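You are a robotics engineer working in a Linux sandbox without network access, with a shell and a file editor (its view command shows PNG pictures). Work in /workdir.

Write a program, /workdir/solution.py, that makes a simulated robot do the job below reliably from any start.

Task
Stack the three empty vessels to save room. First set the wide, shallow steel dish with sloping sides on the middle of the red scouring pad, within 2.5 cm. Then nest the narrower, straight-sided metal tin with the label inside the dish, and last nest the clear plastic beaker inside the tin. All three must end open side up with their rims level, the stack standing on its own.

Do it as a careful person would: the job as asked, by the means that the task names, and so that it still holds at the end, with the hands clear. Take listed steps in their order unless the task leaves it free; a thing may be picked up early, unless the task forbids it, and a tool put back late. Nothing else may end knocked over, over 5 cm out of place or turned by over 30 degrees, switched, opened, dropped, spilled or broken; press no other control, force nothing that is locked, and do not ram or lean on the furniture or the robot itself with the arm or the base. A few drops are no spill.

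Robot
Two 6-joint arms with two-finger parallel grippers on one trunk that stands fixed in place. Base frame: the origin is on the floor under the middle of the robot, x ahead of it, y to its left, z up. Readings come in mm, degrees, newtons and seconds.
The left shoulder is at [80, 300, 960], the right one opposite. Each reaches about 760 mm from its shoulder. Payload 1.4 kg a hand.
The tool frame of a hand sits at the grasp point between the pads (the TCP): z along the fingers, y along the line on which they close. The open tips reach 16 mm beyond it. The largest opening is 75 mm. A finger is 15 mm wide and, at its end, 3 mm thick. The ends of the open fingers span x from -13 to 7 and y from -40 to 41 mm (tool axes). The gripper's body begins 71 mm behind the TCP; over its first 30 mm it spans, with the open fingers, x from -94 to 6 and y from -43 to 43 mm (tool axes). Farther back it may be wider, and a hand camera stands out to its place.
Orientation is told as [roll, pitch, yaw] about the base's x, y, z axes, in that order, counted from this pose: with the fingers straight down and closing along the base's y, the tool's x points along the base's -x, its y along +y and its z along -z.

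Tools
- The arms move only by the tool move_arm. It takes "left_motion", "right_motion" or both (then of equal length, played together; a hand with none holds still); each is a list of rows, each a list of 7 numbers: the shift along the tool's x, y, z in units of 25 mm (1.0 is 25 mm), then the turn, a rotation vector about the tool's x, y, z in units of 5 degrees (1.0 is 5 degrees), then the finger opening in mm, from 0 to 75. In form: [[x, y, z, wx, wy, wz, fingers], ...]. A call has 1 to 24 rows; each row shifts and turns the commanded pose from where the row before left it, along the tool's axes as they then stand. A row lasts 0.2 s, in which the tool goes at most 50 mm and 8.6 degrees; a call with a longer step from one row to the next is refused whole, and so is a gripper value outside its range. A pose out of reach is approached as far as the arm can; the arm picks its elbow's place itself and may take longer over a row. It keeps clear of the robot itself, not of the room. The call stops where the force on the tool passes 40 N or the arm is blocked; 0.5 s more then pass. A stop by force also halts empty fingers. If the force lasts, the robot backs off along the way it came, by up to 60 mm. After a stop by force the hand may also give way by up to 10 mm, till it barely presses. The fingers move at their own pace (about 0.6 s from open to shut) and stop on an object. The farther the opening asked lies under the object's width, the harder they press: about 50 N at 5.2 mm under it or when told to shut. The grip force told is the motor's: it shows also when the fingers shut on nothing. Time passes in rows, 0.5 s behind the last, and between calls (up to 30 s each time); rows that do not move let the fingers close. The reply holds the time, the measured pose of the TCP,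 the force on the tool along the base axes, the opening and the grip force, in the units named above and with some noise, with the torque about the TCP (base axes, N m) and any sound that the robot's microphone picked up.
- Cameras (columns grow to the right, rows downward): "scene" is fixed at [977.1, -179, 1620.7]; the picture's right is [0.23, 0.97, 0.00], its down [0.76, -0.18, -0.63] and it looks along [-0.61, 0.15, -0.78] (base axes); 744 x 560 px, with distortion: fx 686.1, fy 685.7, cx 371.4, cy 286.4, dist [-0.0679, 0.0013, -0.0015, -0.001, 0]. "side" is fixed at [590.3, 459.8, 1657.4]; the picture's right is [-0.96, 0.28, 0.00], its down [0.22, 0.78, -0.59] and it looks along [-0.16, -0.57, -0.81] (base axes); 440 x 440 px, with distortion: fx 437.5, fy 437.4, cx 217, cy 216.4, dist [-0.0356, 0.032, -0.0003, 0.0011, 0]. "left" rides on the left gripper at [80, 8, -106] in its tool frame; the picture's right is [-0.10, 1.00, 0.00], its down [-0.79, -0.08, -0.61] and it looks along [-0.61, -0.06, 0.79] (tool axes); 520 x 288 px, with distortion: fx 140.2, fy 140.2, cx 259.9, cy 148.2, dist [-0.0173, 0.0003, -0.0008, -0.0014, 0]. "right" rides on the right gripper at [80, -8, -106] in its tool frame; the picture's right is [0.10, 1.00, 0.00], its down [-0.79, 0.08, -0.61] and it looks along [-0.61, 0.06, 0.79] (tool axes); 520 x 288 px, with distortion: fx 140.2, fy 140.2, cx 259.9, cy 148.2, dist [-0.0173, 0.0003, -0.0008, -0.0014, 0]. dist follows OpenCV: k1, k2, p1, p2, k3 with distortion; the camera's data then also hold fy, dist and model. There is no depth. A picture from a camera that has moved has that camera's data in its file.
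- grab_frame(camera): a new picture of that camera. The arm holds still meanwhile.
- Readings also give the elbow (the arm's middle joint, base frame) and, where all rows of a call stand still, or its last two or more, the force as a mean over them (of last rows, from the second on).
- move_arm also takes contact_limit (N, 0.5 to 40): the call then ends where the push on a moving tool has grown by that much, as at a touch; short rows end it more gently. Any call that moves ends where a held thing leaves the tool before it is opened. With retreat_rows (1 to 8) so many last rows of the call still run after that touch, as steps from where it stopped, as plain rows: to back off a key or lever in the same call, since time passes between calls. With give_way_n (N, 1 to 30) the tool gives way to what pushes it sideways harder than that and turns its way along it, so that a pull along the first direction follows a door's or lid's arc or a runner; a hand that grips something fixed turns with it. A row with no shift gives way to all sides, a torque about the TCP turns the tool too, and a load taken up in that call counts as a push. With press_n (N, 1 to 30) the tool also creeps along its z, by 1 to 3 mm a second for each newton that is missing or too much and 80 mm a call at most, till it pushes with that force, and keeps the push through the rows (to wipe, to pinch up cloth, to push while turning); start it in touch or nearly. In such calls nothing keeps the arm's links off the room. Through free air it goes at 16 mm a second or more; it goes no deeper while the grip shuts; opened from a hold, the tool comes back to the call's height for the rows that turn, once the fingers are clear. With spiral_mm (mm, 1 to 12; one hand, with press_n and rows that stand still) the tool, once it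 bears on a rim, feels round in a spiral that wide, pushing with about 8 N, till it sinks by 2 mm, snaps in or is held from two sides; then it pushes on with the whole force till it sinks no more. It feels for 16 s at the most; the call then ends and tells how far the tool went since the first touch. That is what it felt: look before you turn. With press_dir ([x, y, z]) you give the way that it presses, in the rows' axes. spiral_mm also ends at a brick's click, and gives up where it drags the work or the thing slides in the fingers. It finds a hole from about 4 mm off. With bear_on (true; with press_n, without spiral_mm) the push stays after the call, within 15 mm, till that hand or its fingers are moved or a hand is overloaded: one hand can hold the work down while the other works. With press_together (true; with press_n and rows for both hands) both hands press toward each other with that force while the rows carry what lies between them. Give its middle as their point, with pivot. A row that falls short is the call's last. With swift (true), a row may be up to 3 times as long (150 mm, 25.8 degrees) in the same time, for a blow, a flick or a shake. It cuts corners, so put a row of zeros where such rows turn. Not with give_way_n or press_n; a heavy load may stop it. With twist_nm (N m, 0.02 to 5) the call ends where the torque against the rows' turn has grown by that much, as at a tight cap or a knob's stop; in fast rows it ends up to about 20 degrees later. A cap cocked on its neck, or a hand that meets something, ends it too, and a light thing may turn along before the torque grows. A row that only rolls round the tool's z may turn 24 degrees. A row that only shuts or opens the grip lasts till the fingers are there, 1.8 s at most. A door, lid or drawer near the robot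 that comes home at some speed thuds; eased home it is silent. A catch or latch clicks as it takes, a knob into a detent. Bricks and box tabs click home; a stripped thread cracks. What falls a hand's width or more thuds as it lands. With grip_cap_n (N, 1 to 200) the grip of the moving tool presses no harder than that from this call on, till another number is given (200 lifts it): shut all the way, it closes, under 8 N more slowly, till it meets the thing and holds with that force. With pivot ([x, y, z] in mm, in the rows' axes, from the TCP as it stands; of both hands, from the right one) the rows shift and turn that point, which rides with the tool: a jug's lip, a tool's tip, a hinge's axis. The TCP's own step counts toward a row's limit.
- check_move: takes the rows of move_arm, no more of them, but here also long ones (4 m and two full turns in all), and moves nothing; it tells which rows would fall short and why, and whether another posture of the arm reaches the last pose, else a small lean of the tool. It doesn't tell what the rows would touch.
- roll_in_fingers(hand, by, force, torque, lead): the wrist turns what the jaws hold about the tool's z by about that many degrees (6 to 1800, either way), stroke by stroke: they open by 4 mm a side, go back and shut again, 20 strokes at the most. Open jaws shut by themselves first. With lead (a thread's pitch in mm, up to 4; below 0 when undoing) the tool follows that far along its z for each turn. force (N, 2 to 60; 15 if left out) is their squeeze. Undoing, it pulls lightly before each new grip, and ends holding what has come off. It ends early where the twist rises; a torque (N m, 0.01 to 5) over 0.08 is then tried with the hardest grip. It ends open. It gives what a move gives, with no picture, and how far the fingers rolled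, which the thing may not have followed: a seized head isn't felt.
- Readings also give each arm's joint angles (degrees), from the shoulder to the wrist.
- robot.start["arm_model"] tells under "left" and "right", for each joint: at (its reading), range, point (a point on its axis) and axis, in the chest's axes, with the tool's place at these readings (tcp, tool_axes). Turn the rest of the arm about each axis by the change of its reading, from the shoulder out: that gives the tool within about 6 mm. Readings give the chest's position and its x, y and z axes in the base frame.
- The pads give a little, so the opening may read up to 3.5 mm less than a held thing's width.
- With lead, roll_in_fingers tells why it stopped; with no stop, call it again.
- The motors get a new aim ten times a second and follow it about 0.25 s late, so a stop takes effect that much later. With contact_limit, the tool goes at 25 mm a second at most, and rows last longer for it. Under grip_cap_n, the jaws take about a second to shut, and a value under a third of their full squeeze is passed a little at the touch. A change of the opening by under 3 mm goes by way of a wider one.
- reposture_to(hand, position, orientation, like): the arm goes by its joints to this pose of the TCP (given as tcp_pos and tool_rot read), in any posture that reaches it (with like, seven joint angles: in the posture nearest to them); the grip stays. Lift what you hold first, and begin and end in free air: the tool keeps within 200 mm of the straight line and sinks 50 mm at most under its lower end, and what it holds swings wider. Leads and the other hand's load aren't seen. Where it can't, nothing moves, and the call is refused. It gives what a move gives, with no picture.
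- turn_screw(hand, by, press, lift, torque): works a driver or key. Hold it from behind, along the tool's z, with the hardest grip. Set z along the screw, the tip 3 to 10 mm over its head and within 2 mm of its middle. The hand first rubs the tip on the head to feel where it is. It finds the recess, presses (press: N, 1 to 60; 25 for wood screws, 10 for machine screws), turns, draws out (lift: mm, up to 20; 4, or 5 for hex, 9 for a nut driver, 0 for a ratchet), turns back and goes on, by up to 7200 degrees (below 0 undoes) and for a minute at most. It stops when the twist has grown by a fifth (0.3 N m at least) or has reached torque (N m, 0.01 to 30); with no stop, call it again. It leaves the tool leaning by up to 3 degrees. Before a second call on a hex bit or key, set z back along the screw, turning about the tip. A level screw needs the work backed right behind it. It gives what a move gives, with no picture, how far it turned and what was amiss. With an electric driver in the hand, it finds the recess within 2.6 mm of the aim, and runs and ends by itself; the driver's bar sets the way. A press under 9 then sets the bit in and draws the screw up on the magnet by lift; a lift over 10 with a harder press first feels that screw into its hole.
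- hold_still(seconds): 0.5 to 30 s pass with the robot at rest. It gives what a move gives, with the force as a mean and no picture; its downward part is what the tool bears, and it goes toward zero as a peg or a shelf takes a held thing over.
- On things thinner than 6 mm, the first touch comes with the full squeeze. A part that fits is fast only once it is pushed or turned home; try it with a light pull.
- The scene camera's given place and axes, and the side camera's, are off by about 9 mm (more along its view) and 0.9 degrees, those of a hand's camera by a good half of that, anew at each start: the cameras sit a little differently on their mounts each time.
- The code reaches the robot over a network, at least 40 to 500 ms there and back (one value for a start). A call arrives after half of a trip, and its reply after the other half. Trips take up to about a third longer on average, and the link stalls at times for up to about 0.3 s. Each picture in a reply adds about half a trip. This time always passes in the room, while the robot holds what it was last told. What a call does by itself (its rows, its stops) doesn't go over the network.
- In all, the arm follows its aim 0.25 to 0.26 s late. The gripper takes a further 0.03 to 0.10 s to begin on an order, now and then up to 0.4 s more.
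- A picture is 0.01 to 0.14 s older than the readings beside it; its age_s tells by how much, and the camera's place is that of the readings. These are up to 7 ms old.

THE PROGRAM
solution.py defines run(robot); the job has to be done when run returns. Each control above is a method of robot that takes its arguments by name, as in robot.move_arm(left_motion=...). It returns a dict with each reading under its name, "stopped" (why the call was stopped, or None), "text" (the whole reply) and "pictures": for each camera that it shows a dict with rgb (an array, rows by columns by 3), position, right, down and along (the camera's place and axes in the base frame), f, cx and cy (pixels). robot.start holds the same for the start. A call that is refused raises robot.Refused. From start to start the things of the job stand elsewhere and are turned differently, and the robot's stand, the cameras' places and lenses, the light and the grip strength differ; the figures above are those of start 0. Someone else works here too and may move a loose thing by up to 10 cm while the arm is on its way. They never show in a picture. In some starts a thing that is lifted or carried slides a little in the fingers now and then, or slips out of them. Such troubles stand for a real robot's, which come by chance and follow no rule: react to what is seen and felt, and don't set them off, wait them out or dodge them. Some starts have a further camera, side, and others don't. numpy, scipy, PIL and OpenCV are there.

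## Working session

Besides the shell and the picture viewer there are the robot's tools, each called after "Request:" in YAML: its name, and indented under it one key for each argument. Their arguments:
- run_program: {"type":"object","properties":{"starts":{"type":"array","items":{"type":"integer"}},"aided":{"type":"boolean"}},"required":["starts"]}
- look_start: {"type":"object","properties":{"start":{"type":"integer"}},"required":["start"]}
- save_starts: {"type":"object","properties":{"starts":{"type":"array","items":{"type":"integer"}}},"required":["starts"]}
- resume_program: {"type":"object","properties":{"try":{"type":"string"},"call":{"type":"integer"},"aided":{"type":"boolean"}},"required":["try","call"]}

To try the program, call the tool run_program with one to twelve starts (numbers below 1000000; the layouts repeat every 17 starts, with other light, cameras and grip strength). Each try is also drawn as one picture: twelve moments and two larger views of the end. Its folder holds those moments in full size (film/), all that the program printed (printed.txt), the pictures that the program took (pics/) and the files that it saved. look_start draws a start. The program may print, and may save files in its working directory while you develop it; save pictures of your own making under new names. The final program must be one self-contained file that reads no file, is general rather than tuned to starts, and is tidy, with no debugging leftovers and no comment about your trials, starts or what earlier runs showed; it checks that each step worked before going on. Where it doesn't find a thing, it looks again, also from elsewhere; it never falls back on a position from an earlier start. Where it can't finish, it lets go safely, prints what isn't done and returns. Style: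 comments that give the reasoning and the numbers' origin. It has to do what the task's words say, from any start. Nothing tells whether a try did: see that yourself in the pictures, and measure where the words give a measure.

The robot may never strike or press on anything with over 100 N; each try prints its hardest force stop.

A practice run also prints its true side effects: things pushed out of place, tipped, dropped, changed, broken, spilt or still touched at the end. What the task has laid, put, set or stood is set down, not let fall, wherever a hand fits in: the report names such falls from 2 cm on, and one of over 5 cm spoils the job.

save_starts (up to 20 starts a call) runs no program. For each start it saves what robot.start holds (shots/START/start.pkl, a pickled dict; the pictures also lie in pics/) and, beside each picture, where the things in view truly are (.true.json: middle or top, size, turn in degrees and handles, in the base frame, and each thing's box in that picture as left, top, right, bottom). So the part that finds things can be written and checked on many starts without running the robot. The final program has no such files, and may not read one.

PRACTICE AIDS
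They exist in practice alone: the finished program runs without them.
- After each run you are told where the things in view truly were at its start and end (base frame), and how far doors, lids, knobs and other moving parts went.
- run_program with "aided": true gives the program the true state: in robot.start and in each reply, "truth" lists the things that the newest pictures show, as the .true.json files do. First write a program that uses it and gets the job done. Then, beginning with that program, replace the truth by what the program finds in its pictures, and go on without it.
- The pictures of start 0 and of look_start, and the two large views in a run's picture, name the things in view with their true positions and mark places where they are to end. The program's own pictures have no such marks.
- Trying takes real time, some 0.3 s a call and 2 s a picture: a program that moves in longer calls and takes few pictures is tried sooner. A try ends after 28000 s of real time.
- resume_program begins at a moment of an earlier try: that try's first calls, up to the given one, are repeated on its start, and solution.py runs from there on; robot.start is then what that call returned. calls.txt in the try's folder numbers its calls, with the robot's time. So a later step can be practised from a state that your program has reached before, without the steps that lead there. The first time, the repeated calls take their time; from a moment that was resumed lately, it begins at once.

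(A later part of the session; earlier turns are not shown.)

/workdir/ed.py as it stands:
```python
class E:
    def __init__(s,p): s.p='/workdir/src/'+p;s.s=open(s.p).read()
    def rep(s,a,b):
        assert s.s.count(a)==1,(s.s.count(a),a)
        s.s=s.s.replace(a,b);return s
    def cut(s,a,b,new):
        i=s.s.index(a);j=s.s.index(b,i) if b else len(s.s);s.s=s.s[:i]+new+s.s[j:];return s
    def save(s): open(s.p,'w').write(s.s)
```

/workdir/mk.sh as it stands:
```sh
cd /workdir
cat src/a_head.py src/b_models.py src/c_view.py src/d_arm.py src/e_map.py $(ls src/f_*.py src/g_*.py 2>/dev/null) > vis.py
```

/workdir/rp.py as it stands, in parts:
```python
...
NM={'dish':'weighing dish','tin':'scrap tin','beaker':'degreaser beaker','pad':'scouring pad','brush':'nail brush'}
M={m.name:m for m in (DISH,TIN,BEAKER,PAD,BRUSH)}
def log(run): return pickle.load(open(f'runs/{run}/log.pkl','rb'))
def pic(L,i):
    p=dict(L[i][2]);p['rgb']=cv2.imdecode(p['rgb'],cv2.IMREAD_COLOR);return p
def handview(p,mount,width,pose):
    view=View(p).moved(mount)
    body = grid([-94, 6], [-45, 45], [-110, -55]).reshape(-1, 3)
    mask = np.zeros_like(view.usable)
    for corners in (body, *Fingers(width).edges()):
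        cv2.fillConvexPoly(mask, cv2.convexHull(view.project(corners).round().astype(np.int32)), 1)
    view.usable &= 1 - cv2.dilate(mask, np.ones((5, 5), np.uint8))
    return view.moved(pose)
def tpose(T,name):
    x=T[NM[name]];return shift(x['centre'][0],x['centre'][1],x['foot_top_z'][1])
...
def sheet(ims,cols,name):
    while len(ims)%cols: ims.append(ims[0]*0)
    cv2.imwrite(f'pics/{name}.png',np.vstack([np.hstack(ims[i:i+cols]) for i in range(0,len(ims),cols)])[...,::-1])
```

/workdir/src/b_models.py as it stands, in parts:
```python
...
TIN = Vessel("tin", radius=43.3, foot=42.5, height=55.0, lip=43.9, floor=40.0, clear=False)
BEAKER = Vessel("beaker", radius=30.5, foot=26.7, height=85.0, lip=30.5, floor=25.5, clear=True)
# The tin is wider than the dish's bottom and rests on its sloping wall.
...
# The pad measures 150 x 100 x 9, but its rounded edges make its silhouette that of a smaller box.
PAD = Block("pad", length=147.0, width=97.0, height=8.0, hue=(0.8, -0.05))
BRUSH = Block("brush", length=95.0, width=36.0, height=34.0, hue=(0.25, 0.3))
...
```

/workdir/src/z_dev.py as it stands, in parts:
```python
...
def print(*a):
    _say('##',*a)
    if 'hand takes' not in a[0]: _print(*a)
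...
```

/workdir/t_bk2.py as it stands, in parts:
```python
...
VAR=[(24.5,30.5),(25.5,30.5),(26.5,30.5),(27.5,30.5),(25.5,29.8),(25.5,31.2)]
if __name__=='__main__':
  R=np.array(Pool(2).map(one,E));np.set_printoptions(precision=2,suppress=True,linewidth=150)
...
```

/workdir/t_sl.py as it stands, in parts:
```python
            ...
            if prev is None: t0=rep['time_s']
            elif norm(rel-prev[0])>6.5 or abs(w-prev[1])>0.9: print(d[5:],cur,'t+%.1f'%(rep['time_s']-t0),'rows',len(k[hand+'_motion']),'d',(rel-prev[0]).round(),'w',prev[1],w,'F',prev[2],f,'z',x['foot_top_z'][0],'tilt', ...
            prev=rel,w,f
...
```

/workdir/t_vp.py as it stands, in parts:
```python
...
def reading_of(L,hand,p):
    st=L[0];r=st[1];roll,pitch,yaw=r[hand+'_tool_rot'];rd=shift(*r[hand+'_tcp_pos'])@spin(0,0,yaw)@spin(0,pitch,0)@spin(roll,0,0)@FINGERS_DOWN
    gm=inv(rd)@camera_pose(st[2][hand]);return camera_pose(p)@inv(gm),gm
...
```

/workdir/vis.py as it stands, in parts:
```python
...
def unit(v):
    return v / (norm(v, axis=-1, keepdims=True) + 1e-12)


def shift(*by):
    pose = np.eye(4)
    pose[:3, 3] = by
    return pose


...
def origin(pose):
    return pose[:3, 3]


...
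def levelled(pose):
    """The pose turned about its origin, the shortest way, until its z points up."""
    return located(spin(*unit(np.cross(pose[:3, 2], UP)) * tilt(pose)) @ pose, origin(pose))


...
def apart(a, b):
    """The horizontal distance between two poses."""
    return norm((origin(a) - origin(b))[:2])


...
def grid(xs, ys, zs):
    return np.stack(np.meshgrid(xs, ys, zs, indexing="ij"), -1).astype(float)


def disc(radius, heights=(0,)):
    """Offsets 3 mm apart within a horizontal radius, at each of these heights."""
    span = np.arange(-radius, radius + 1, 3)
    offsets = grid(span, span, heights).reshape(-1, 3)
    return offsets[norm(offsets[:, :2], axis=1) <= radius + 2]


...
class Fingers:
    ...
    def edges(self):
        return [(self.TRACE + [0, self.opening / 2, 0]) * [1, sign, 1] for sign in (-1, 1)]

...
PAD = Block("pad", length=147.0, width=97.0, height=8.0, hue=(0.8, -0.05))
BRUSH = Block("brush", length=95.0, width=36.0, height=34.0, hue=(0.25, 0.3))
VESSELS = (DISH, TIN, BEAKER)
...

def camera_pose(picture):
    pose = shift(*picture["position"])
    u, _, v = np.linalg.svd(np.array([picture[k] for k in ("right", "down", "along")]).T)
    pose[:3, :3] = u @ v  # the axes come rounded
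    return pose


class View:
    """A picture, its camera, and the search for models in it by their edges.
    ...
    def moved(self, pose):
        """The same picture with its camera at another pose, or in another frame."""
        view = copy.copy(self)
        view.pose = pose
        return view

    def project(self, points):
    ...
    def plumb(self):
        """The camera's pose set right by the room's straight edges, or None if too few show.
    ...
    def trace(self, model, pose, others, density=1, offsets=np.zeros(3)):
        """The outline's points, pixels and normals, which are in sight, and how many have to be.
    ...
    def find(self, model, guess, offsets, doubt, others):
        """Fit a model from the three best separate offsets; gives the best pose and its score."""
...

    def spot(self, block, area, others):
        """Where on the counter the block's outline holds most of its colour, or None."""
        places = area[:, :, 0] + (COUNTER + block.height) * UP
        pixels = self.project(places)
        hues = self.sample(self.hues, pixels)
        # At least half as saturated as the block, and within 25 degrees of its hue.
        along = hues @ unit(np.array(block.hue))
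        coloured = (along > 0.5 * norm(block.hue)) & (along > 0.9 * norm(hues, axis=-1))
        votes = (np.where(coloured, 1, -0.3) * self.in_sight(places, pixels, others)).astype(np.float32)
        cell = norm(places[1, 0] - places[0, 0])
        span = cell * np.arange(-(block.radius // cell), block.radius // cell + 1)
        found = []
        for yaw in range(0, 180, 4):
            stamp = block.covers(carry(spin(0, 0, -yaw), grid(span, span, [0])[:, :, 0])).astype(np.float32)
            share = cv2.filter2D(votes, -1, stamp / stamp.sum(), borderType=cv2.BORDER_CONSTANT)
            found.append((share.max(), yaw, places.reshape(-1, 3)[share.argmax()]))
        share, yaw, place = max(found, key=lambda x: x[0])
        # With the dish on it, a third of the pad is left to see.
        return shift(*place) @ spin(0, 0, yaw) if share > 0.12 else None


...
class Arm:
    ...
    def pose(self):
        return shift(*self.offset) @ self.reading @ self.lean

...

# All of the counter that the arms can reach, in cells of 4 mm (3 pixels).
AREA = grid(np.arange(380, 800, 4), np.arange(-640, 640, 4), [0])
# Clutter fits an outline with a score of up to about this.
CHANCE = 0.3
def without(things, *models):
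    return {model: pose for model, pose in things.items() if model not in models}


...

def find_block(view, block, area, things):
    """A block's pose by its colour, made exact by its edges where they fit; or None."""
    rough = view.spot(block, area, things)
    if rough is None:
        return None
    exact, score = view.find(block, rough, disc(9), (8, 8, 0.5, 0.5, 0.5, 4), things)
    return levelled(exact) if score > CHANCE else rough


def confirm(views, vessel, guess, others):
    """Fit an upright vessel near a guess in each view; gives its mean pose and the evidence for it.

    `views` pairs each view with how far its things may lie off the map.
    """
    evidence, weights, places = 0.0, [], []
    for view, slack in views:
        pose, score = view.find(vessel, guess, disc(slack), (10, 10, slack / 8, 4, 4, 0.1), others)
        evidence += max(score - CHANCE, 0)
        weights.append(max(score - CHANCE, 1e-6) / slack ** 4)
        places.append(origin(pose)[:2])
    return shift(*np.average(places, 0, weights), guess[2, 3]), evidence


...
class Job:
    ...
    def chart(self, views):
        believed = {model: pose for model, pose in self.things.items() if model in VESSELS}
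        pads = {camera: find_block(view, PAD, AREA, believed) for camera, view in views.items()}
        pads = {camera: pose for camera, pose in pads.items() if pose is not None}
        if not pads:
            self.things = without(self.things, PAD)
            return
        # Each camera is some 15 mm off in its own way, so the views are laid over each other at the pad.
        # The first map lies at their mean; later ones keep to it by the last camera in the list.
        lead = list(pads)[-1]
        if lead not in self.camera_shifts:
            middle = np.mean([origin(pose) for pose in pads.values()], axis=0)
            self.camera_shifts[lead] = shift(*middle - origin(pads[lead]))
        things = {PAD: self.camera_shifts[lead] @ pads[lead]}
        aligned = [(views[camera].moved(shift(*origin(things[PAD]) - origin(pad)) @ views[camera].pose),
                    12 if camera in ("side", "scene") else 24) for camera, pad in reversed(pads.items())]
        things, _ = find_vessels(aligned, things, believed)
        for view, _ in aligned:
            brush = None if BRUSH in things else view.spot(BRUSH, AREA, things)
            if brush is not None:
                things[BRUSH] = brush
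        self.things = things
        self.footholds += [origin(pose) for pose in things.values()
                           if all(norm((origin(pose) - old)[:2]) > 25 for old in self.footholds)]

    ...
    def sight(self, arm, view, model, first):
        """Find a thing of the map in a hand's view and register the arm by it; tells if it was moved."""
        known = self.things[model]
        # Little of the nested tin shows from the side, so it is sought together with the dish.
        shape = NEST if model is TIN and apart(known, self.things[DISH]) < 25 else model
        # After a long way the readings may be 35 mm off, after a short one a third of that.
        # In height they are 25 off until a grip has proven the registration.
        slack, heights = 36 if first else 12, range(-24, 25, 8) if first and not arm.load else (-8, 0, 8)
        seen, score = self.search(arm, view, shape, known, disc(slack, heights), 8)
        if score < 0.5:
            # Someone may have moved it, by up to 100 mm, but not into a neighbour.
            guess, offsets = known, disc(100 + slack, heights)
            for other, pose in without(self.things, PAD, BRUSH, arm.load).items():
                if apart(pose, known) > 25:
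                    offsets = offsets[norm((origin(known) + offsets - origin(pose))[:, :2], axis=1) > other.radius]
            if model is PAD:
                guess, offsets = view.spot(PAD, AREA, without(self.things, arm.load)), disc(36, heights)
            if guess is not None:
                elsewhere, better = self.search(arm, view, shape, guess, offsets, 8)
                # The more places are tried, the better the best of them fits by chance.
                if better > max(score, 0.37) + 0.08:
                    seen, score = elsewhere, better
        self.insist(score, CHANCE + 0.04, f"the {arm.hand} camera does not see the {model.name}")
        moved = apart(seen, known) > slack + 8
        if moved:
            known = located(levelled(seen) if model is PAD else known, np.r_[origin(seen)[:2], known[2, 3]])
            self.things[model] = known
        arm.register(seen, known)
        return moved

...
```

```bash
cd /workdir && export OMP_NUM_THREADS=1 && (python t_sv.py scene $(cd runs; ls -d 013_* 015_start6[2345]) > o1.txt & python t_sv.py scene $(cd runs; ls -d 014_*) > o2.txt; wait); cat o1.txt o2.txt | python -c "
import sys,re,numpy as np
R=[l for l in sys.stdin]
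print(len(R))
for k,n in enumerate(('dish','tin','beaker')):
  for nest in ' N':
    X=[(re.match(r' (.) ([\d.]+)/([\d.]+) (.*)',l.split('|')[k+1]),l[:9]) for l in R];X=[(float(m[2]),float(m[3]),m[4].strip()[:16],r) for m,r in X if m[1]==nest]
    X.sort(key=lambda x:x[0]-x[1]);print(n,nest,len(X),X[:4],'maxerr',max([float(x[2][1:4]) if x[2][0]=='e' else 999 for x in X]))
"
```

```text
109
dish   24 [(0.12, 0.07, 'MISSING', 'start42  '), (0.15, 0.09, 'e  4 t 0.0(0)', 'start35  '), (0.19, 0.09, 'e  6 t 0.0(0)', 'start62  '), (0.1, 0.0, 'MISSING', 'start63  ')] maxerr 999
dish N 85 [(0.0, 0.16, 'e 43 t 0.0(0)', 'start42  '), (0.0, 0.1, 'MISSING', 'start42  '), (0.09, 0.15, 'e  2 t 0.0(0)', 'start65  '), (0.19, 0.24, 'e  3 t 0.0(0)', 'start42  ')] maxerr 999
tin   56 [(0.0, 0.17, 'e 20 t 0.0(0)', 'start42  '), (0.0, 0.17, 'e 20 t 0.0(0)', 'start42  '), (0.09, 0.12, 'e  5 t 0.0(0)', 'start53  '), (0.09, 0.11, 'MISSING', 'start53  ')] maxerr 999
tin N 53 [(0.0, 0.04, 'MISSING', 'start62  '), (0.0, 0.0, 'MISSING', 'start42  '), (0.0, 0.0, 'MISSING', 'start42  '), (0.0, 0.0, 'e 19 t 0.0(12)', 'start62  ')] maxerr 999
beaker   84 [(0.12, 0.0, 'e  7 t 0.0(0) B', 'start52  '), (0.15, 0.02, 'e  9 t 0.0(0) B', 'start52  '), (0.15, 0.01, 'MISSING      B', 'start52  '), (0.21, 0.03, 'e  2 t 0.0(0) B', 'start64  ')] maxerr 999
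beaker N 25 [(0.0, 0.12, 'e 22 t 0.0(1) B', 'start56  '), (0.0, 0.08, 'MISSING      B', 'start42  '), (0.31, 0.33, 'e  3 t 0.0(2) B', 'start35  '), (0.36, 0.34, 'e  3 t 0.0(2) B', 'start60  ')] maxerr 999
```

```bash
cd /workdir && grep -h "start42\|start56\|start53" o1.txt o2.txt | cut -c1-130; cat > t_v1.py <<'EOF'
from rp import *
import sys
ims=[]
for a in sys.argv[1:]:
    run,k=a.split(':');L=log(run);i=[i for i,e in enumerate(L) if e[0]=='survey'][int(k)];e=L[i];T=e[3];p=pic(L,i-1);v=View(p)
    j=Job.__new__(Job);j.camera_shifts={};j.footholds=[]
    bias=origin(e[2]['pad'])-origin(tpose(T,'pad'));j.things={M[k]:shift(*bias)@tpose(T,k) for k in e[1]};j.chart({'scene':v})
    c=v.project(origin(j.things[PAD])).astype(int);im=cv2.resize(p['rgb'],None,fx=4,fy=4,interpolation=cv2.INTER_CUBIC);raw=im.copy()
    for m,P in j.things.items():
        _,px,n,cl,_=v.trace(m,P,without(j.things,m),1)
        for a in px[cl>0]: cv2.circle(im,tuple(((a+.5)*4-.5).round().astype(int).tolist()),1,(0,255,0),-1)
    s=np.s_[max(4*c[1]-260,0):max(4*c[1]-260,0)+480,max(4*c[0]-250,0):max(4*c[0]-250,0)+500];ims+=[raw[s],im[s]]
sheet(ims,4,'b1')
EOF
python t_v1.py 013_start42:1 013_start42:2 013_start42:3 014_start56:4
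```

```text
start42  |   0.12/0.07 MISSING     |   0.00/0.17 e 20 t 0.0(0)|   0.20/0.00 e  2 t 0.0(0) B
start42  | N 0.19/0.24 e  3 t 0.0(0)|   0.00/0.17 e 20 t 0.0(0)|   0.20/0.00 e  2 t 0.0(0) B
start42  | N 0.00/0.16 e 43 t 0.0(0)| N 0.00/0.00 MISSING     |   0.23/0.00 e  3 t 0.0(0) B
start42  | N 0.00/0.10 MISSING     | N 0.00/0.00 MISSING     | N 0.00/0.08 MISSING      B
start53  |   0.32/0.06 e  1 t 0.0(0)|   0.09/0.11 MISSING     |   0.43/0.00 e  2 t 0.0(0) B
start53  | N 0.48/0.07 e  2 t 0.0(0)|   0.09/0.12 e  5 t 0.0(0)|   0.45/0.00 e  2 t 0.0(0) B
start53  | N 0.49/0.05 e  2 t 0.0(0)|   0.12/0.11 e  5 t 0.0(0)|   0.45/0.00 e  2 t 0.0(0) B
start53  | N 0.41/0.11 e  1 t 0.0(0)| N 0.25/0.04 e  2 t 0.0(2)|   0.46/0.00 e  3 t 0.0(0) B
start53  | N 0.42/0.03 e  1 t 0.0(0)| N 0.24/0.01 e  1 t 0.0(1)| N 0.17/0.00 e  2 t 0.0(1) B
start56  |   0.38/0.20 e  5 t 0.0(0)|   0.30/0.10 e  9 t 0.0(0)|   0.49/0.00 e  9 t 0.0(0) B
start56  | N 0.34/0.04 e  3 t 0.0(0)|   0.31/0.05 e  9 t 0.0(0)|   0.51/0.00 e 10 t 0.0(0) B
start56  | N 0.33/0.12 e  3 t 0.0(0)|   0.32/0.05 e  4 t 0.0(0)|   0.54/0.00 e 12 t 0.0(0) B
start56  | N 0.30/0.19 e  2 t 0.0(0)| N 0.23/0.00 e  3 t 0.0(1)|   0.53/0.07 e 11 t 0.0(0) B
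start56  | N 0.31/0.17 e  2 t 0.0(0)| N 0.16/0.00 e  6 t 0.0(1)| N 0.00/0.12 e 22 t 0.0(1) B
```

View /workdir/pics/b1.png

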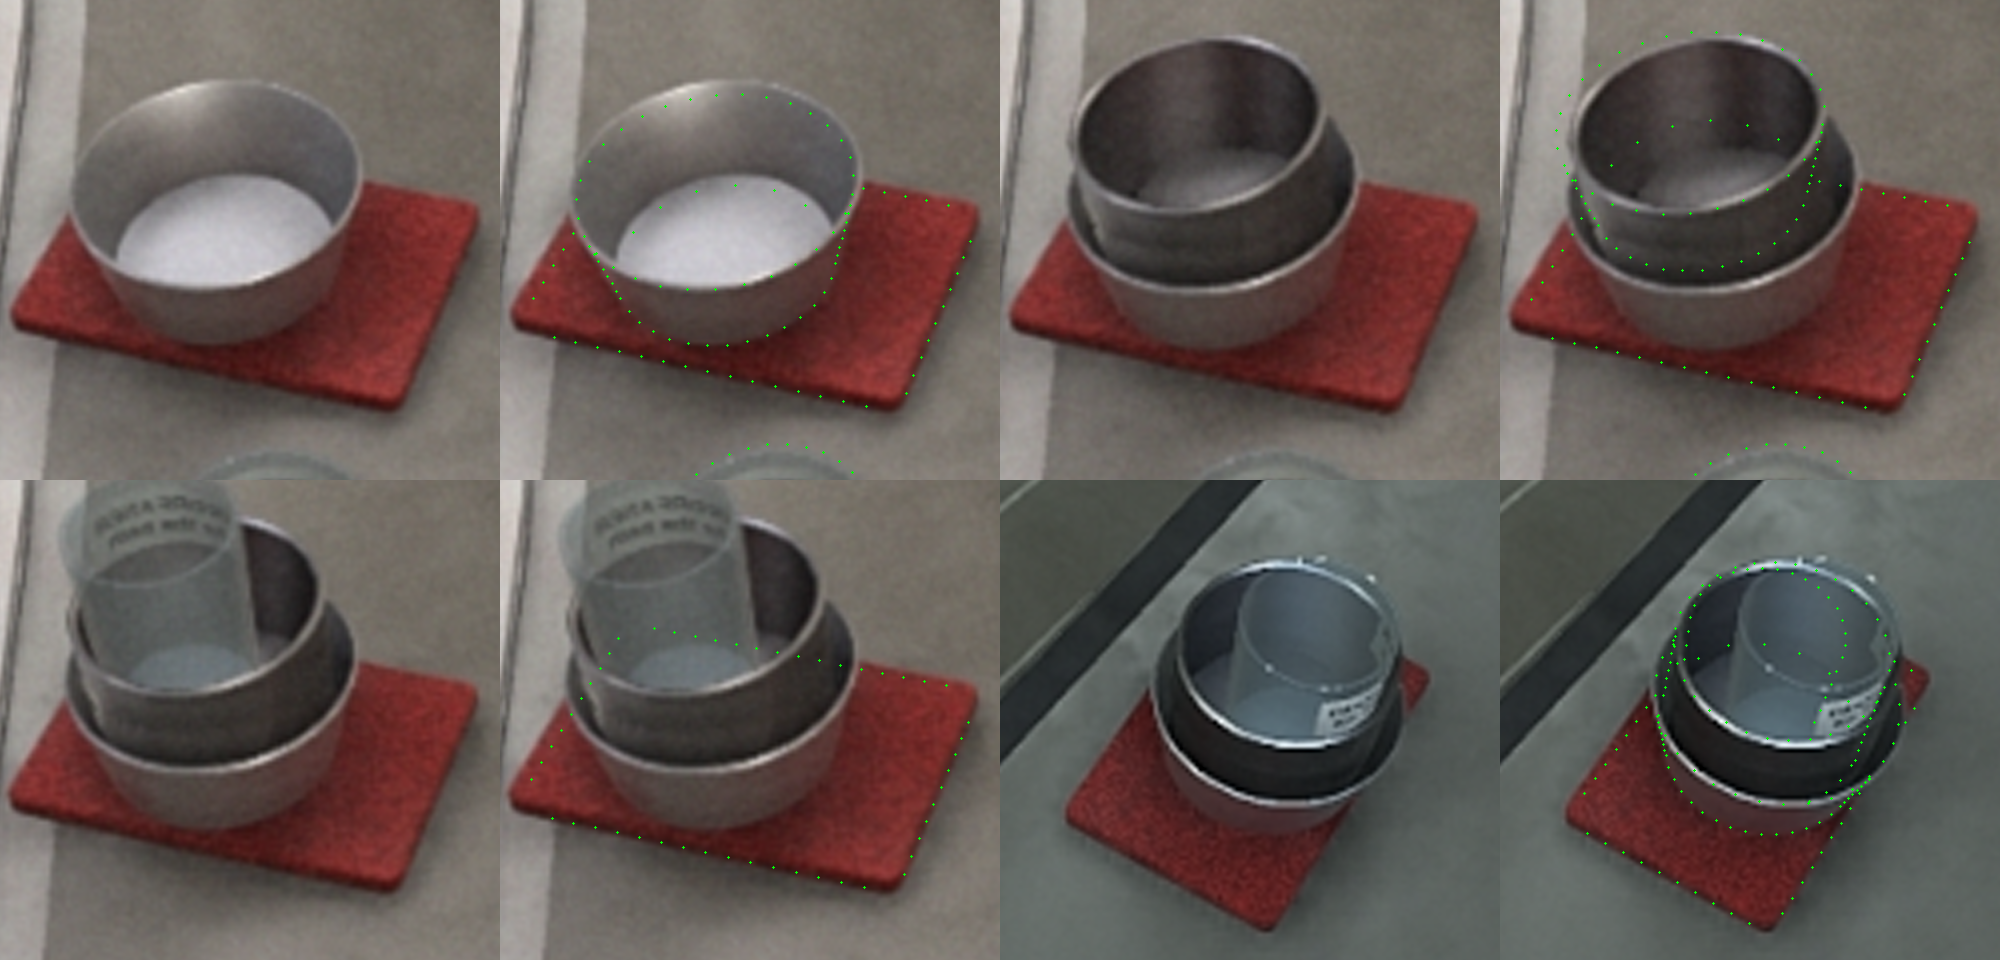

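```bash
cd /workdir && export OMP_NUM_THREADS=1 && cat > t_sc.py <<'EOF'
from rp import *
from multiprocessing import Pool
def one(run):
    L=log(run);i=[i for i,e in enumerate(L) if e[0]=='survey'][0];T=L[i][3];out=[]
    for k in (i-2,i-1):
        if L[k][0]!='pic' or L[k][1] not in('side','scene'): continue
        v0=View(pic(L,k));ray=unit(origin(tpose(T,'pad'))-origin(v0.pose));S=[];D=np.arange(-60,61,10)
        rough=v0.spot(PAD,AREA,{})
        for d in D:
            v=v0.moved(shift(*ray*d)@v0.pose)
            r=shift(*ray*d)@rough;r=shift(*-ray*d)@r
            P,s=v.find(PAD,r,disc(9),(8,8,.5,.5,.5,4),{});v=v.moved(shift(*(origin(tpose(T,'pad'))-origin(P))*[1,1,0])@v.pose)
            S.append([s]+[v.find(m,tpose(T,m.name),disc(18),(10,10,.5,1,1,.1),{})[1] for m in VESSELS])
        S=np.array(S)
        def peak(s):
            w=np.maximum(s-0.85*s.max(),0);return (w*D).sum()/w.sum()
        out.append((run[4:],L[k][1],round(norm(origin(tpose(T,'pad'))-origin(v0.pose))),[round(peak(S[:,c])) for c in range(4)],S[6].round(2).tolist(),S.max(0).round(2).tolist()))
    return out
if __name__=='__main__':
  R=sum(Pool(2).map(one,[d[5:] for d in sorted(glob.glob('runs/01[2345]_*'))]),[])
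  for r in R:
    if abs(r[3][1]+r[3][2])>36: print(*r)
  for cam in('scene','side'):
    A=np.array([r[3] for r in R if r[1]==cam]);ref=A[:,1:3].mean(1);print(cam,len(A),'mean',A.mean(0).round(1),'sd',A.std(0).round(1),'pad-ref',(A[:,0]-ref).mean().round(1),(A[:,0]-ref).std().round(1),'dish-tin',(A[:,1]-A[:,2]).std().round(1))
EOF
time python t_sc.py
```

```text
start35 scene 1062 [-16, -9, -29, -46] [0.88, 0.42, 0.42, 0.47] [0.96, 0.42, 0.45, 0.8]
start39 side 1400 [5, -17, -28, -40] [0.96, 0.49, 0.45, 0.7] [0.96, 0.5, 0.49, 0.85]
start40 scene 993 [3, -26, -34, -28] [0.93, 0.49, 0.43, 0.57] [0.93, 0.7, 0.55, 0.68]
start42 scene 856 [34, 28, 45, 8] [0.51, 0.42, 0.45, 0.47] [0.94, 0.5, 0.61, 0.49]
start46 scene 1046 [6, -6, -59, -25] [0.92, 0.65, 0.3, 0.57] [0.94, 0.65, 0.53, 0.65]
start52 side 1061 [4, -14, -29, -29] [0.96, 0.51, 0.32, 0.73] [0.96, 0.52, 0.35, 0.85]
start53 scene 990 [2, -19, -33, -14] [0.9, 0.54, 0.33, 0.72] [0.9, 0.68, 0.44, 0.75]
start54 scene 888 [22, 14, 23, 5] [0.5, 0.51, 0.6, 0.66] [0.96, 0.54, 0.79, 0.67]
start59 scene 889 [25, 14, 28, 19] [0.55, 0.55, 0.49, 0.63] [0.95, 0.58, 0.57, 0.72]
start60 side 954 [13, 18, 23, -2] [0.81, 0.47, 0.68, 0.73] [0.85, 0.51, 0.82, 0.73]
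start62 side 972 [-7, -22, -32, -30] [0.94, 0.52, 0.33, 0.61] [0.95, 0.61, 0.44, 0.79]
start62 scene 955 [38, 28, 42, 4] [0.48, 0.48, 0.46, 0.66] [0.8, 0.58, 0.71, 0.66]
start63 scene 1030 [27, 36, 24, 18] [0.56, 0.4, 0.61, 0.67] [0.96, 0.49, 0.72, 0.71]
start65 scene 1048 [13, 0, -42, -29] [0.85, 0.61, 0.35, 0.64] [0.93, 0.61, 0.41, 0.8]
start67 scene 1078 [-10, -23, -35, -33] [0.91, 0.46, 0.36, 0.57] [0.95, 0.51, 0.55, 0.74]
start68 scene 1178 [46, 46, 48, 3] [0.56, 0.42, 0.55, 0.64] [0.94, 0.52, 0.76, 0.64]
start69 side 1271 [30, 25, 37, -7] [0.74, 0.46, 0.62, 0.77] [0.96, 0.49, 0.73, 0.77]
start69 scene 1043 [-31, -15, -37, -56] [0.69, 0.5, 0.41, 0.41] [0.96, 0.51, 0.57, 0.87]
scene 33 mean [  9.2   1.6  -3.8 -14.7] sd [17.2 16.4 26.  20.5] pad-ref 10.3 12.2 dish-tin 17.0
side 21 mean [ 10.   -3.4  -2.5 -20.1] sd [ 9.7 15.7 17.7 14.7] pad-ref 12.9 10.0 dish-tin 16.3
real	1m31.305s
user	2m50.383s
sys	0m0.721s
```

```bash
cd /workdir && export OMP_NUM_THREADS=1 && grep -A8 "def reading_of" t_vp.py; cat > t_sv2.py <<'EOF'
# replay of logged surveys: modes scene only / scene+hands; usage: t_sv2.py tag [padL padW beakerR beakerFoot]
import sys,dataclasses,os,re
src=open(os.environ.get('V','vis.py')).read()
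if len(sys.argv)>2:
    a=sys.argv[2:];src=re.sub(r'length=14[\d.]+, width=9[\d.]+','length=%s, width=%s'%(a[0],a[1]),src);src=re.sub(r'"beaker", radius=[\d.]+, foot=[\d.]+, height=85.0, lip=[\d.]+','"beaker", radius=%s, foot=%s, height=85.0, lip=%s'%(a[2],a[3],a[2]),src)
import types;vis=types.ModuleType('vis');sys.modules['vis']=vis;exec(src,vis.__dict__)
from t_vp import *
rec=[];_c=vis.confirm
def conf(views,vessel,guess,others):
    r=_c(views,vessel,guess,others);rec.append((vessel,r[0],r[1]));return r
vis.confirm=conf
def one(run):
    L=log(run);last=None;out=[];J={}
    for i,e in enumerate(L):
        if e[0]!='survey': continue
        T=e[3];key=[(np.array(T[NM[k]]['centre'])//6).tolist() for k in ('dish','tin','beaker')]
        if key==last or max(T[NM[k]]['tilt'] for k in ('dish','tin','beaker'))>6: continue
        last=key;scene=View(pic(L,i-1));hands={}
        j0=max([k for k in range(i) if L[k][0] in('sight','load','survey','start','level')])
        for k in range(j0,i):
            if L[k][0]=='pic' and L[k][1] in('left','right') and L[k-1][0]=='pic':
                h=L[k][1];p=pic(L,k);reading,gm=reading_of(L,h,p);m=([x[7] for x in L if x[0]=='sight' and x[2]==h]+[gm])[0]
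                v=handview(p,m,75,reading@m);P=v.plumb();hands[h]=v if P is None else v.moved(P)
        for mode,views in (('scene',{'scene':scene}),('hands',{**hands,'scene':scene})):
            if mode=='hands' and not hands: continue
            j=Job.__new__(Job);j.camera_shifts={};j.footholds=[]
            bias=origin(e[2]['pad'])-origin(tpose(T,'pad'));j.things={M[k]:shift(*bias)@tpose(T,k) for k in e[1]}
            if e[1]:
                j.camera_shifts=dict(J)
            rec.clear();j.chart(views)
            if not J: J=j.camera_shifts
            if PAD not in j.things: out.append((run,mode,'pad','',0,0,999));continue
            bias=origin(j.things[PAD])-origin(tpose(T,'pad'))
            for v in VESSELS:
                t=shift(*bias)@tpose(T,v.name)
                good=max([x[2] for x in rec if x[0] is v and apart(x[1],t)<17]+[0]);bad=max([x[2] for x in rec if x[0] is v and apart(x[1],t)>20]+[0])
                out.append((run[4:],mode,v.name,'N' if T[NM[v.name]]['foot_top_z'][0]>804 else '-',good,bad,apart(j.things[v],t) if v in j.things else 999))
            out.append((run[4:],mode,'pad','-',0,0,norm(bias[:2])))
    return out
R=sum(Pool(2).map(one,[d[5:] for d in sorted(glob.glob('runs/01[2-5]_*'))],1),[]);pickle.dump(R,open('sv_%s.pkl'%sys.argv[1],'wb'))
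for mode in('scene','hands'):
  for n in('dish','tin','beaker','pad'):
    for nest in '-N':
        X=[r for r in R if r[1:4]==(mode,n,nest)]
        if not X: continue
        g=np.array([r[4] for r in X]);err=np.array([r[6] for r in X])
        print(mode,n.ljust(6),nest,'n%3d'%len(X),'evidence mean %.2f p10 %.2f'%(g.mean(),np.percentile(g,10)),'err med %.1f p90 %.1f'%(np.median(err),np.percentile(err,90)),'missing',[r[0][5:] for r in X if r[6]==999],'wrong',['%s:%d'%(r[0][5:],r[6]) for r in X if (18 if nest=='-' else 10)<r[6]<999 and n!='pad'])
EOF
time python t_sv2.py base
```

```text
def reading_of(L,hand,p):
    st=L[0];r=st[1];roll,pitch,yaw=r[hand+'_tool_rot'];rd=shift(*r[hand+'_tcp_pos'])@spin(0,0,yaw)@spin(0,pitch,0)@spin(roll,0,0)@FINGERS_DOWN
    gm=inv(rd)@camera_pose(st[2][hand]);return camera_pose(p)@inv(gm),gm
def one(run):
    L=log(run);out=[];w={'left':75,'right':75}
    for i,e in enumerate(L):
        if e[0]=='move': w={h:e[2][h+'_gripper_width'] for h in w}
        if e[0]!='pic' or e[1] not in w: continue
        hand=e[1];p=pic(L,i);reading,gm=reading_of(L,hand,p)
Still running in the background as job /tmp/bash_jobs.1000/35d85dc206b3 (pid 5881).
```

```bash
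cd /workdir && cp vis.py vis_base.py && cat > e1.py <<'EOF'
from ed import E
e=E('e_map.py')
e.cut("def find_block(","def confirm(",'''def find_pad(view, things):
    """The pad's pose and the view set right by it, or None. It is found by colour and made exact by its edges."""
    rough = view.spot(PAD, things)
    if rough is None:
        return None
    # A camera's place is least sure along its view (by up to 45 mm); the pad's size in the picture tells it.
    ray = unit(origin(rough) - origin(view.pose))
    offsets = np.concatenate([disc(9) + way * ray for way in range(-45, 46, 15)])
    exact, score = view.find(PAD, rough, offsets, (10, 10, 10, 0.5, 0.5, 4), things)
    if score < CHANCE:
        return rough, view
    back = shift(*ray * (rough[2, 3] - exact[2, 3]) / ray[2])
    return back @ levelled(exact), view.moved(back @ view.pose)


''')
e.cut("# All of the counter that","# Clutter fits","")
e.save()
e=E('c_view.py')
e.rep("def spot(self, block, area, others):","def spot(self, block, others):").rep("places = area[:, :, 0]","places = AREA[:, :, 0]")
e.rep("""def camera_pose(picture):""","""# All of the counter that the arms can reach, in cells of 4 mm (3 pixels of a fixed camera).
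AREA = grid(np.arange(380, 800, 4), np.arange(-640, 640, 4), [0])


def camera_pose(picture):""")
e.save()
e=E('g_job.py')
e.cut("        pads = {camera: find_block(","        things, _ = find_vessels","""        found = {camera: pair for camera, view in views.items() if (pair := find_pad(view, believed))}
        if not found:
            self.things = without(self.things, PAD)
            return
        # Each camera is some 15 mm off in its own way, so the views are laid over each other at the pad.
        # The first map lies at their mean; later ones keep to it by the last camera in the list.
        lead, (lead_pad, _) = list(found.items())[-1]
        if lead not in self.camera_shifts:
            middle = np.mean([origin(pad) for pad, _ in found.values()], axis=0)
            self.camera_shifts[lead] = shift(*middle - origin(lead_pad))
        things = {PAD: self.camera_shifts[lead] @ lead_pad}
        aligned = [(view.moved(shift(*origin(things[PAD]) - origin(pad)) @ view.pose),
                    12 if camera in ("side", "scene") else 24) for camera, (pad, view) in reversed(found.items())]
""")
e.rep("view.spot(BRUSH, AREA, things)","view.spot(BRUSH, things)").rep("view.spot(PAD, AREA, without","view.spot(PAD, without")
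e.save()
EOF
python e1.py; python --version
```

```text
Python 3.13.15
```

```bash
cd /workdir && export OMP_NUM_THREADS=1 && tail -16 /tmp/bash_jobs.1000/35d85dc206b3/stdout | grep "^scene\|^hands"; sh mk.sh; (python t_sv2.py ray 148.5 98 30 26.3 > o_ray.txt 2>&1; cat o_ray.txt)
```

```text
scene dish   - n 35 evidence mean 0.24 p10 0.15 err med 3.0 p90 6.6 missing ['42', '63'] wrong ['68:255']
scene dish   N n112 evidence mean 0.34 p10 0.19 err med 1.2 p90 2.9 missing ['42', '68'] wrong ['40:11', '42:42', '68:413', '68:42']
scene tin    - n 80 evidence mean 0.26 p10 0.09 err med 5.8 p90 343.0 missing ['35', '35', '46', '48', '53', '65', '67', '68'] wrong ['42:20', '42:19', '62:18', '69:270']
scene tin    N n 67 evidence mean 0.20 p10 0.09 err med 2.2 p90 5.6 missing ['42', '42', '68', '68'] wrong []
scene beaker - n114 evidence mean 0.35 p10 0.20 err med 2.6 p90 9.4 missing ['52'] wrong ['69:18', '69:18', '69:19']
scene beaker N n 33 evidence mean 0.24 p10 0.05 err med 2.7 p90 19.7 missing ['40', '42', '68'] wrong ['52:10', '56:21']
scene pad    - n147 evidence mean 0.00 p10 0.00 err med 14.7 p90 21.5 missing [] wrong []
hands dish   - n 34 evidence mean 0.50 p10 0.33 err med 2.8 p90 6.3 missing [] wrong []
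hands dish   N n 10 evidence mean 0.57 p10 0.37 err med 1.4 p90 2.8 missing [] wrong []
hands tin    - n 42 evidence mean 0.85 p10 0.51 err med 4.9 p90 9.6 missing [] wrong []
hands tin    N n  2 evidence mean 0.20 p10 0.17 err med 3.2 p90 5.1 missing [] wrong []
hands beaker - n 42 evidence mean 0.88 p10 0.52 err med 2.2 p90 9.8 missing ['52'] wrong []
hands beaker N n  2 evidence mean 0.31 p10 0.27 err med 4.6 p90 8.2 missing [] wrong []
hands pad    - n 44 evidence mean 0.00 p10 0.00 err med 9.1 p90 20.2 missing [] wrong []
Still running in the background as job /tmp/bash_jobs.1000/8db7784a64ea (pid 6084).
```

```bash
cd /workdir && cat o_ray.txt
```

```text
scene dish   - n 35 evidence mean 0.24 p10 0.15 err med 2.5 p90 292.4 missing ['35', '35', '47'] wrong ['63:484']
scene dish   N n112 evidence mean 0.34 p10 0.20 err med 1.1 p90 2.5 missing ['42', '42', '59', '68'] wrong ['40:11', '40:15', '68:36']
scene tin    - n 80 evidence mean 0.30 p10 0.14 err med 4.2 p90 7.8 missing ['36', '35', '46', '48', '53', '65'] wrong []
scene tin    N n 67 evidence mean 0.21 p10 0.10 err med 1.7 p90 5.6 missing ['42', '42', '68', '68'] wrong []
scene beaker - n114 evidence mean 0.38 p10 0.22 err med 2.5 p90 4.9 missing ['52'] wrong []
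scene beaker N n 33 evidence mean 0.23 p10 0.04 err med 2.8 p90 801.1 missing ['40', '42', '61', '68'] wrong []
scene pad    - n147 evidence mean 0.00 p10 0.00 err med 14.8 p90 23.5 missing [] wrong []
hands dish   - n 34 evidence mean 0.49 p10 0.29 err med 2.0 p90 3.5 missing [] wrong []
hands dish   N n 10 evidence mean 0.55 p10 0.36 err med 1.0 p90 5.6 missing [] wrong ['68:33']
hands tin    - n 42 evidence mean 0.89 p10 0.58 err med 3.3 p90 5.2 missing [] wrong []
hands tin    N n  2 evidence mean 0.14 p10 0.06 err med 500.3 p90 899.3 missing ['68'] wrong []
hands beaker - n 42 evidence mean 0.97 p10 0.71 err med 2.4 p90 4.4 missing ['52'] wrong []
hands beaker N n  2 evidence mean 0.15 p10 0.03 err med 12.7 p90 20.8 missing [] wrong ['68:22']
hands pad    - n 44 evidence mean 0.00 p10 0.00 err med 10.0 p90 19.7 missing [] wrong []
```

```bash
cd /workdir && export OMP_NUM_THREADS=1 && cat > e1.py <<'EOF'
from ed import E
E('b_models.py').rep('radius=30.5, foot=26.7, height=85.0, lip=30.5','radius=30.0, foot=26.3, height=85.0, lip=30.0').rep('length=147.0, width=97.0','length=148.5, width=98.0').save()
EOF
python e1.py; sh mk.sh; cat > t_v1.py <<'EOF'
from rp import *
import sys,vis
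ims=[];got=[]
_f=vis.find_vessels
def fv(views,*a): got.append(views);return _f(views,*a)
vis.find_vessels=fv
for a in sys.argv[1:]:
    run,k=a.split(':');L=log(run);i=[i for i,e in enumerate(L) if e[0]=='survey'][int(k)];e=L[i];T=e[3];p=pic(L,i-1);v=View(p)
    j=Job.__new__(Job);j.camera_shifts={};j.footholds=[];got.clear()
    bias=origin(e[2]['pad'])-origin(tpose(T,'pad'));j.things={M[k]:shift(*bias)@tpose(T,k) for k in e[1]};j.chart({'scene':v});v2=got[0][0][0]
    bias=origin(j.things[PAD])-origin(tpose(T,'pad'));tr={m:shift(*bias)@tpose(T,m.name) for m in VESSELS}
    print(a,'along %.0f'%((origin(v2.pose)-origin(v.pose))@v.pose[:3,2]),[(m.name,round(v2.find(m,tr[m],disc(6),(5,5,1.5,4,4,.1),without(tr,m))[1],2)) for m in VESSELS]);v=v2
    c=v.project(origin(j.things[PAD])).astype(int);im=cv2.resize(p['rgb'],None,fx=4,fy=4,interpolation=cv2.INTER_CUBIC);raw=im.copy()
    for img,th,col in((im,j.things,(0,255,0)),(raw,tr,(255,255,0))):
      for m,P in th.items():
        _,px,n,cl,_=v.trace(m,P,without(th,m),1)
        for a in px[cl>0]: cv2.circle(img,tuple(((a+.5)*4-.5).round().astype(int).tolist()),1,col,-1)
    s=np.s_[max(4*c[1]-260,0):max(4*c[1]-260,0)+480,max(4*c[0]-250,0):max(4*c[0]-250,0)+500];ims+=[raw[s],im[s]]
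sheet(ims,4,'b1')
EOF
python t_v1.py 013_start42:0 013_start42:2 015_start68:0 015_start68:2 015_start68:3 014_start59:2
```

```text
013_start42:0 along 23 [('dish', np.float64(0.49)), ('tin', np.float64(0.53)), ('beaker', np.float64(0.5))]
013_start42:2 along 22 [('dish', np.float64(0.73)), ('tin', np.float64(0.62)), ('beaker', np.float64(0.53))]
015_start68:0 along 33 [('dish', np.float64(0.5)), ('tin', np.float64(0.73)), ('beaker', np.float64(0.64))]
015_start68:2 along 32 [('dish', np.float64(0.67)), ('tin', np.float64(0.55)), ('beaker', np.float64(0.68))]
015_start68:3 along 32 [('dish', np.float64(0.68)), ('tin', np.float64(0.45)), ('beaker', np.float64(0.67))]
014_start59:2 along 16 [('dish', np.float64(0.9)), ('tin', np.float64(0.47)), ('beaker', np.float64(0.65))]
```

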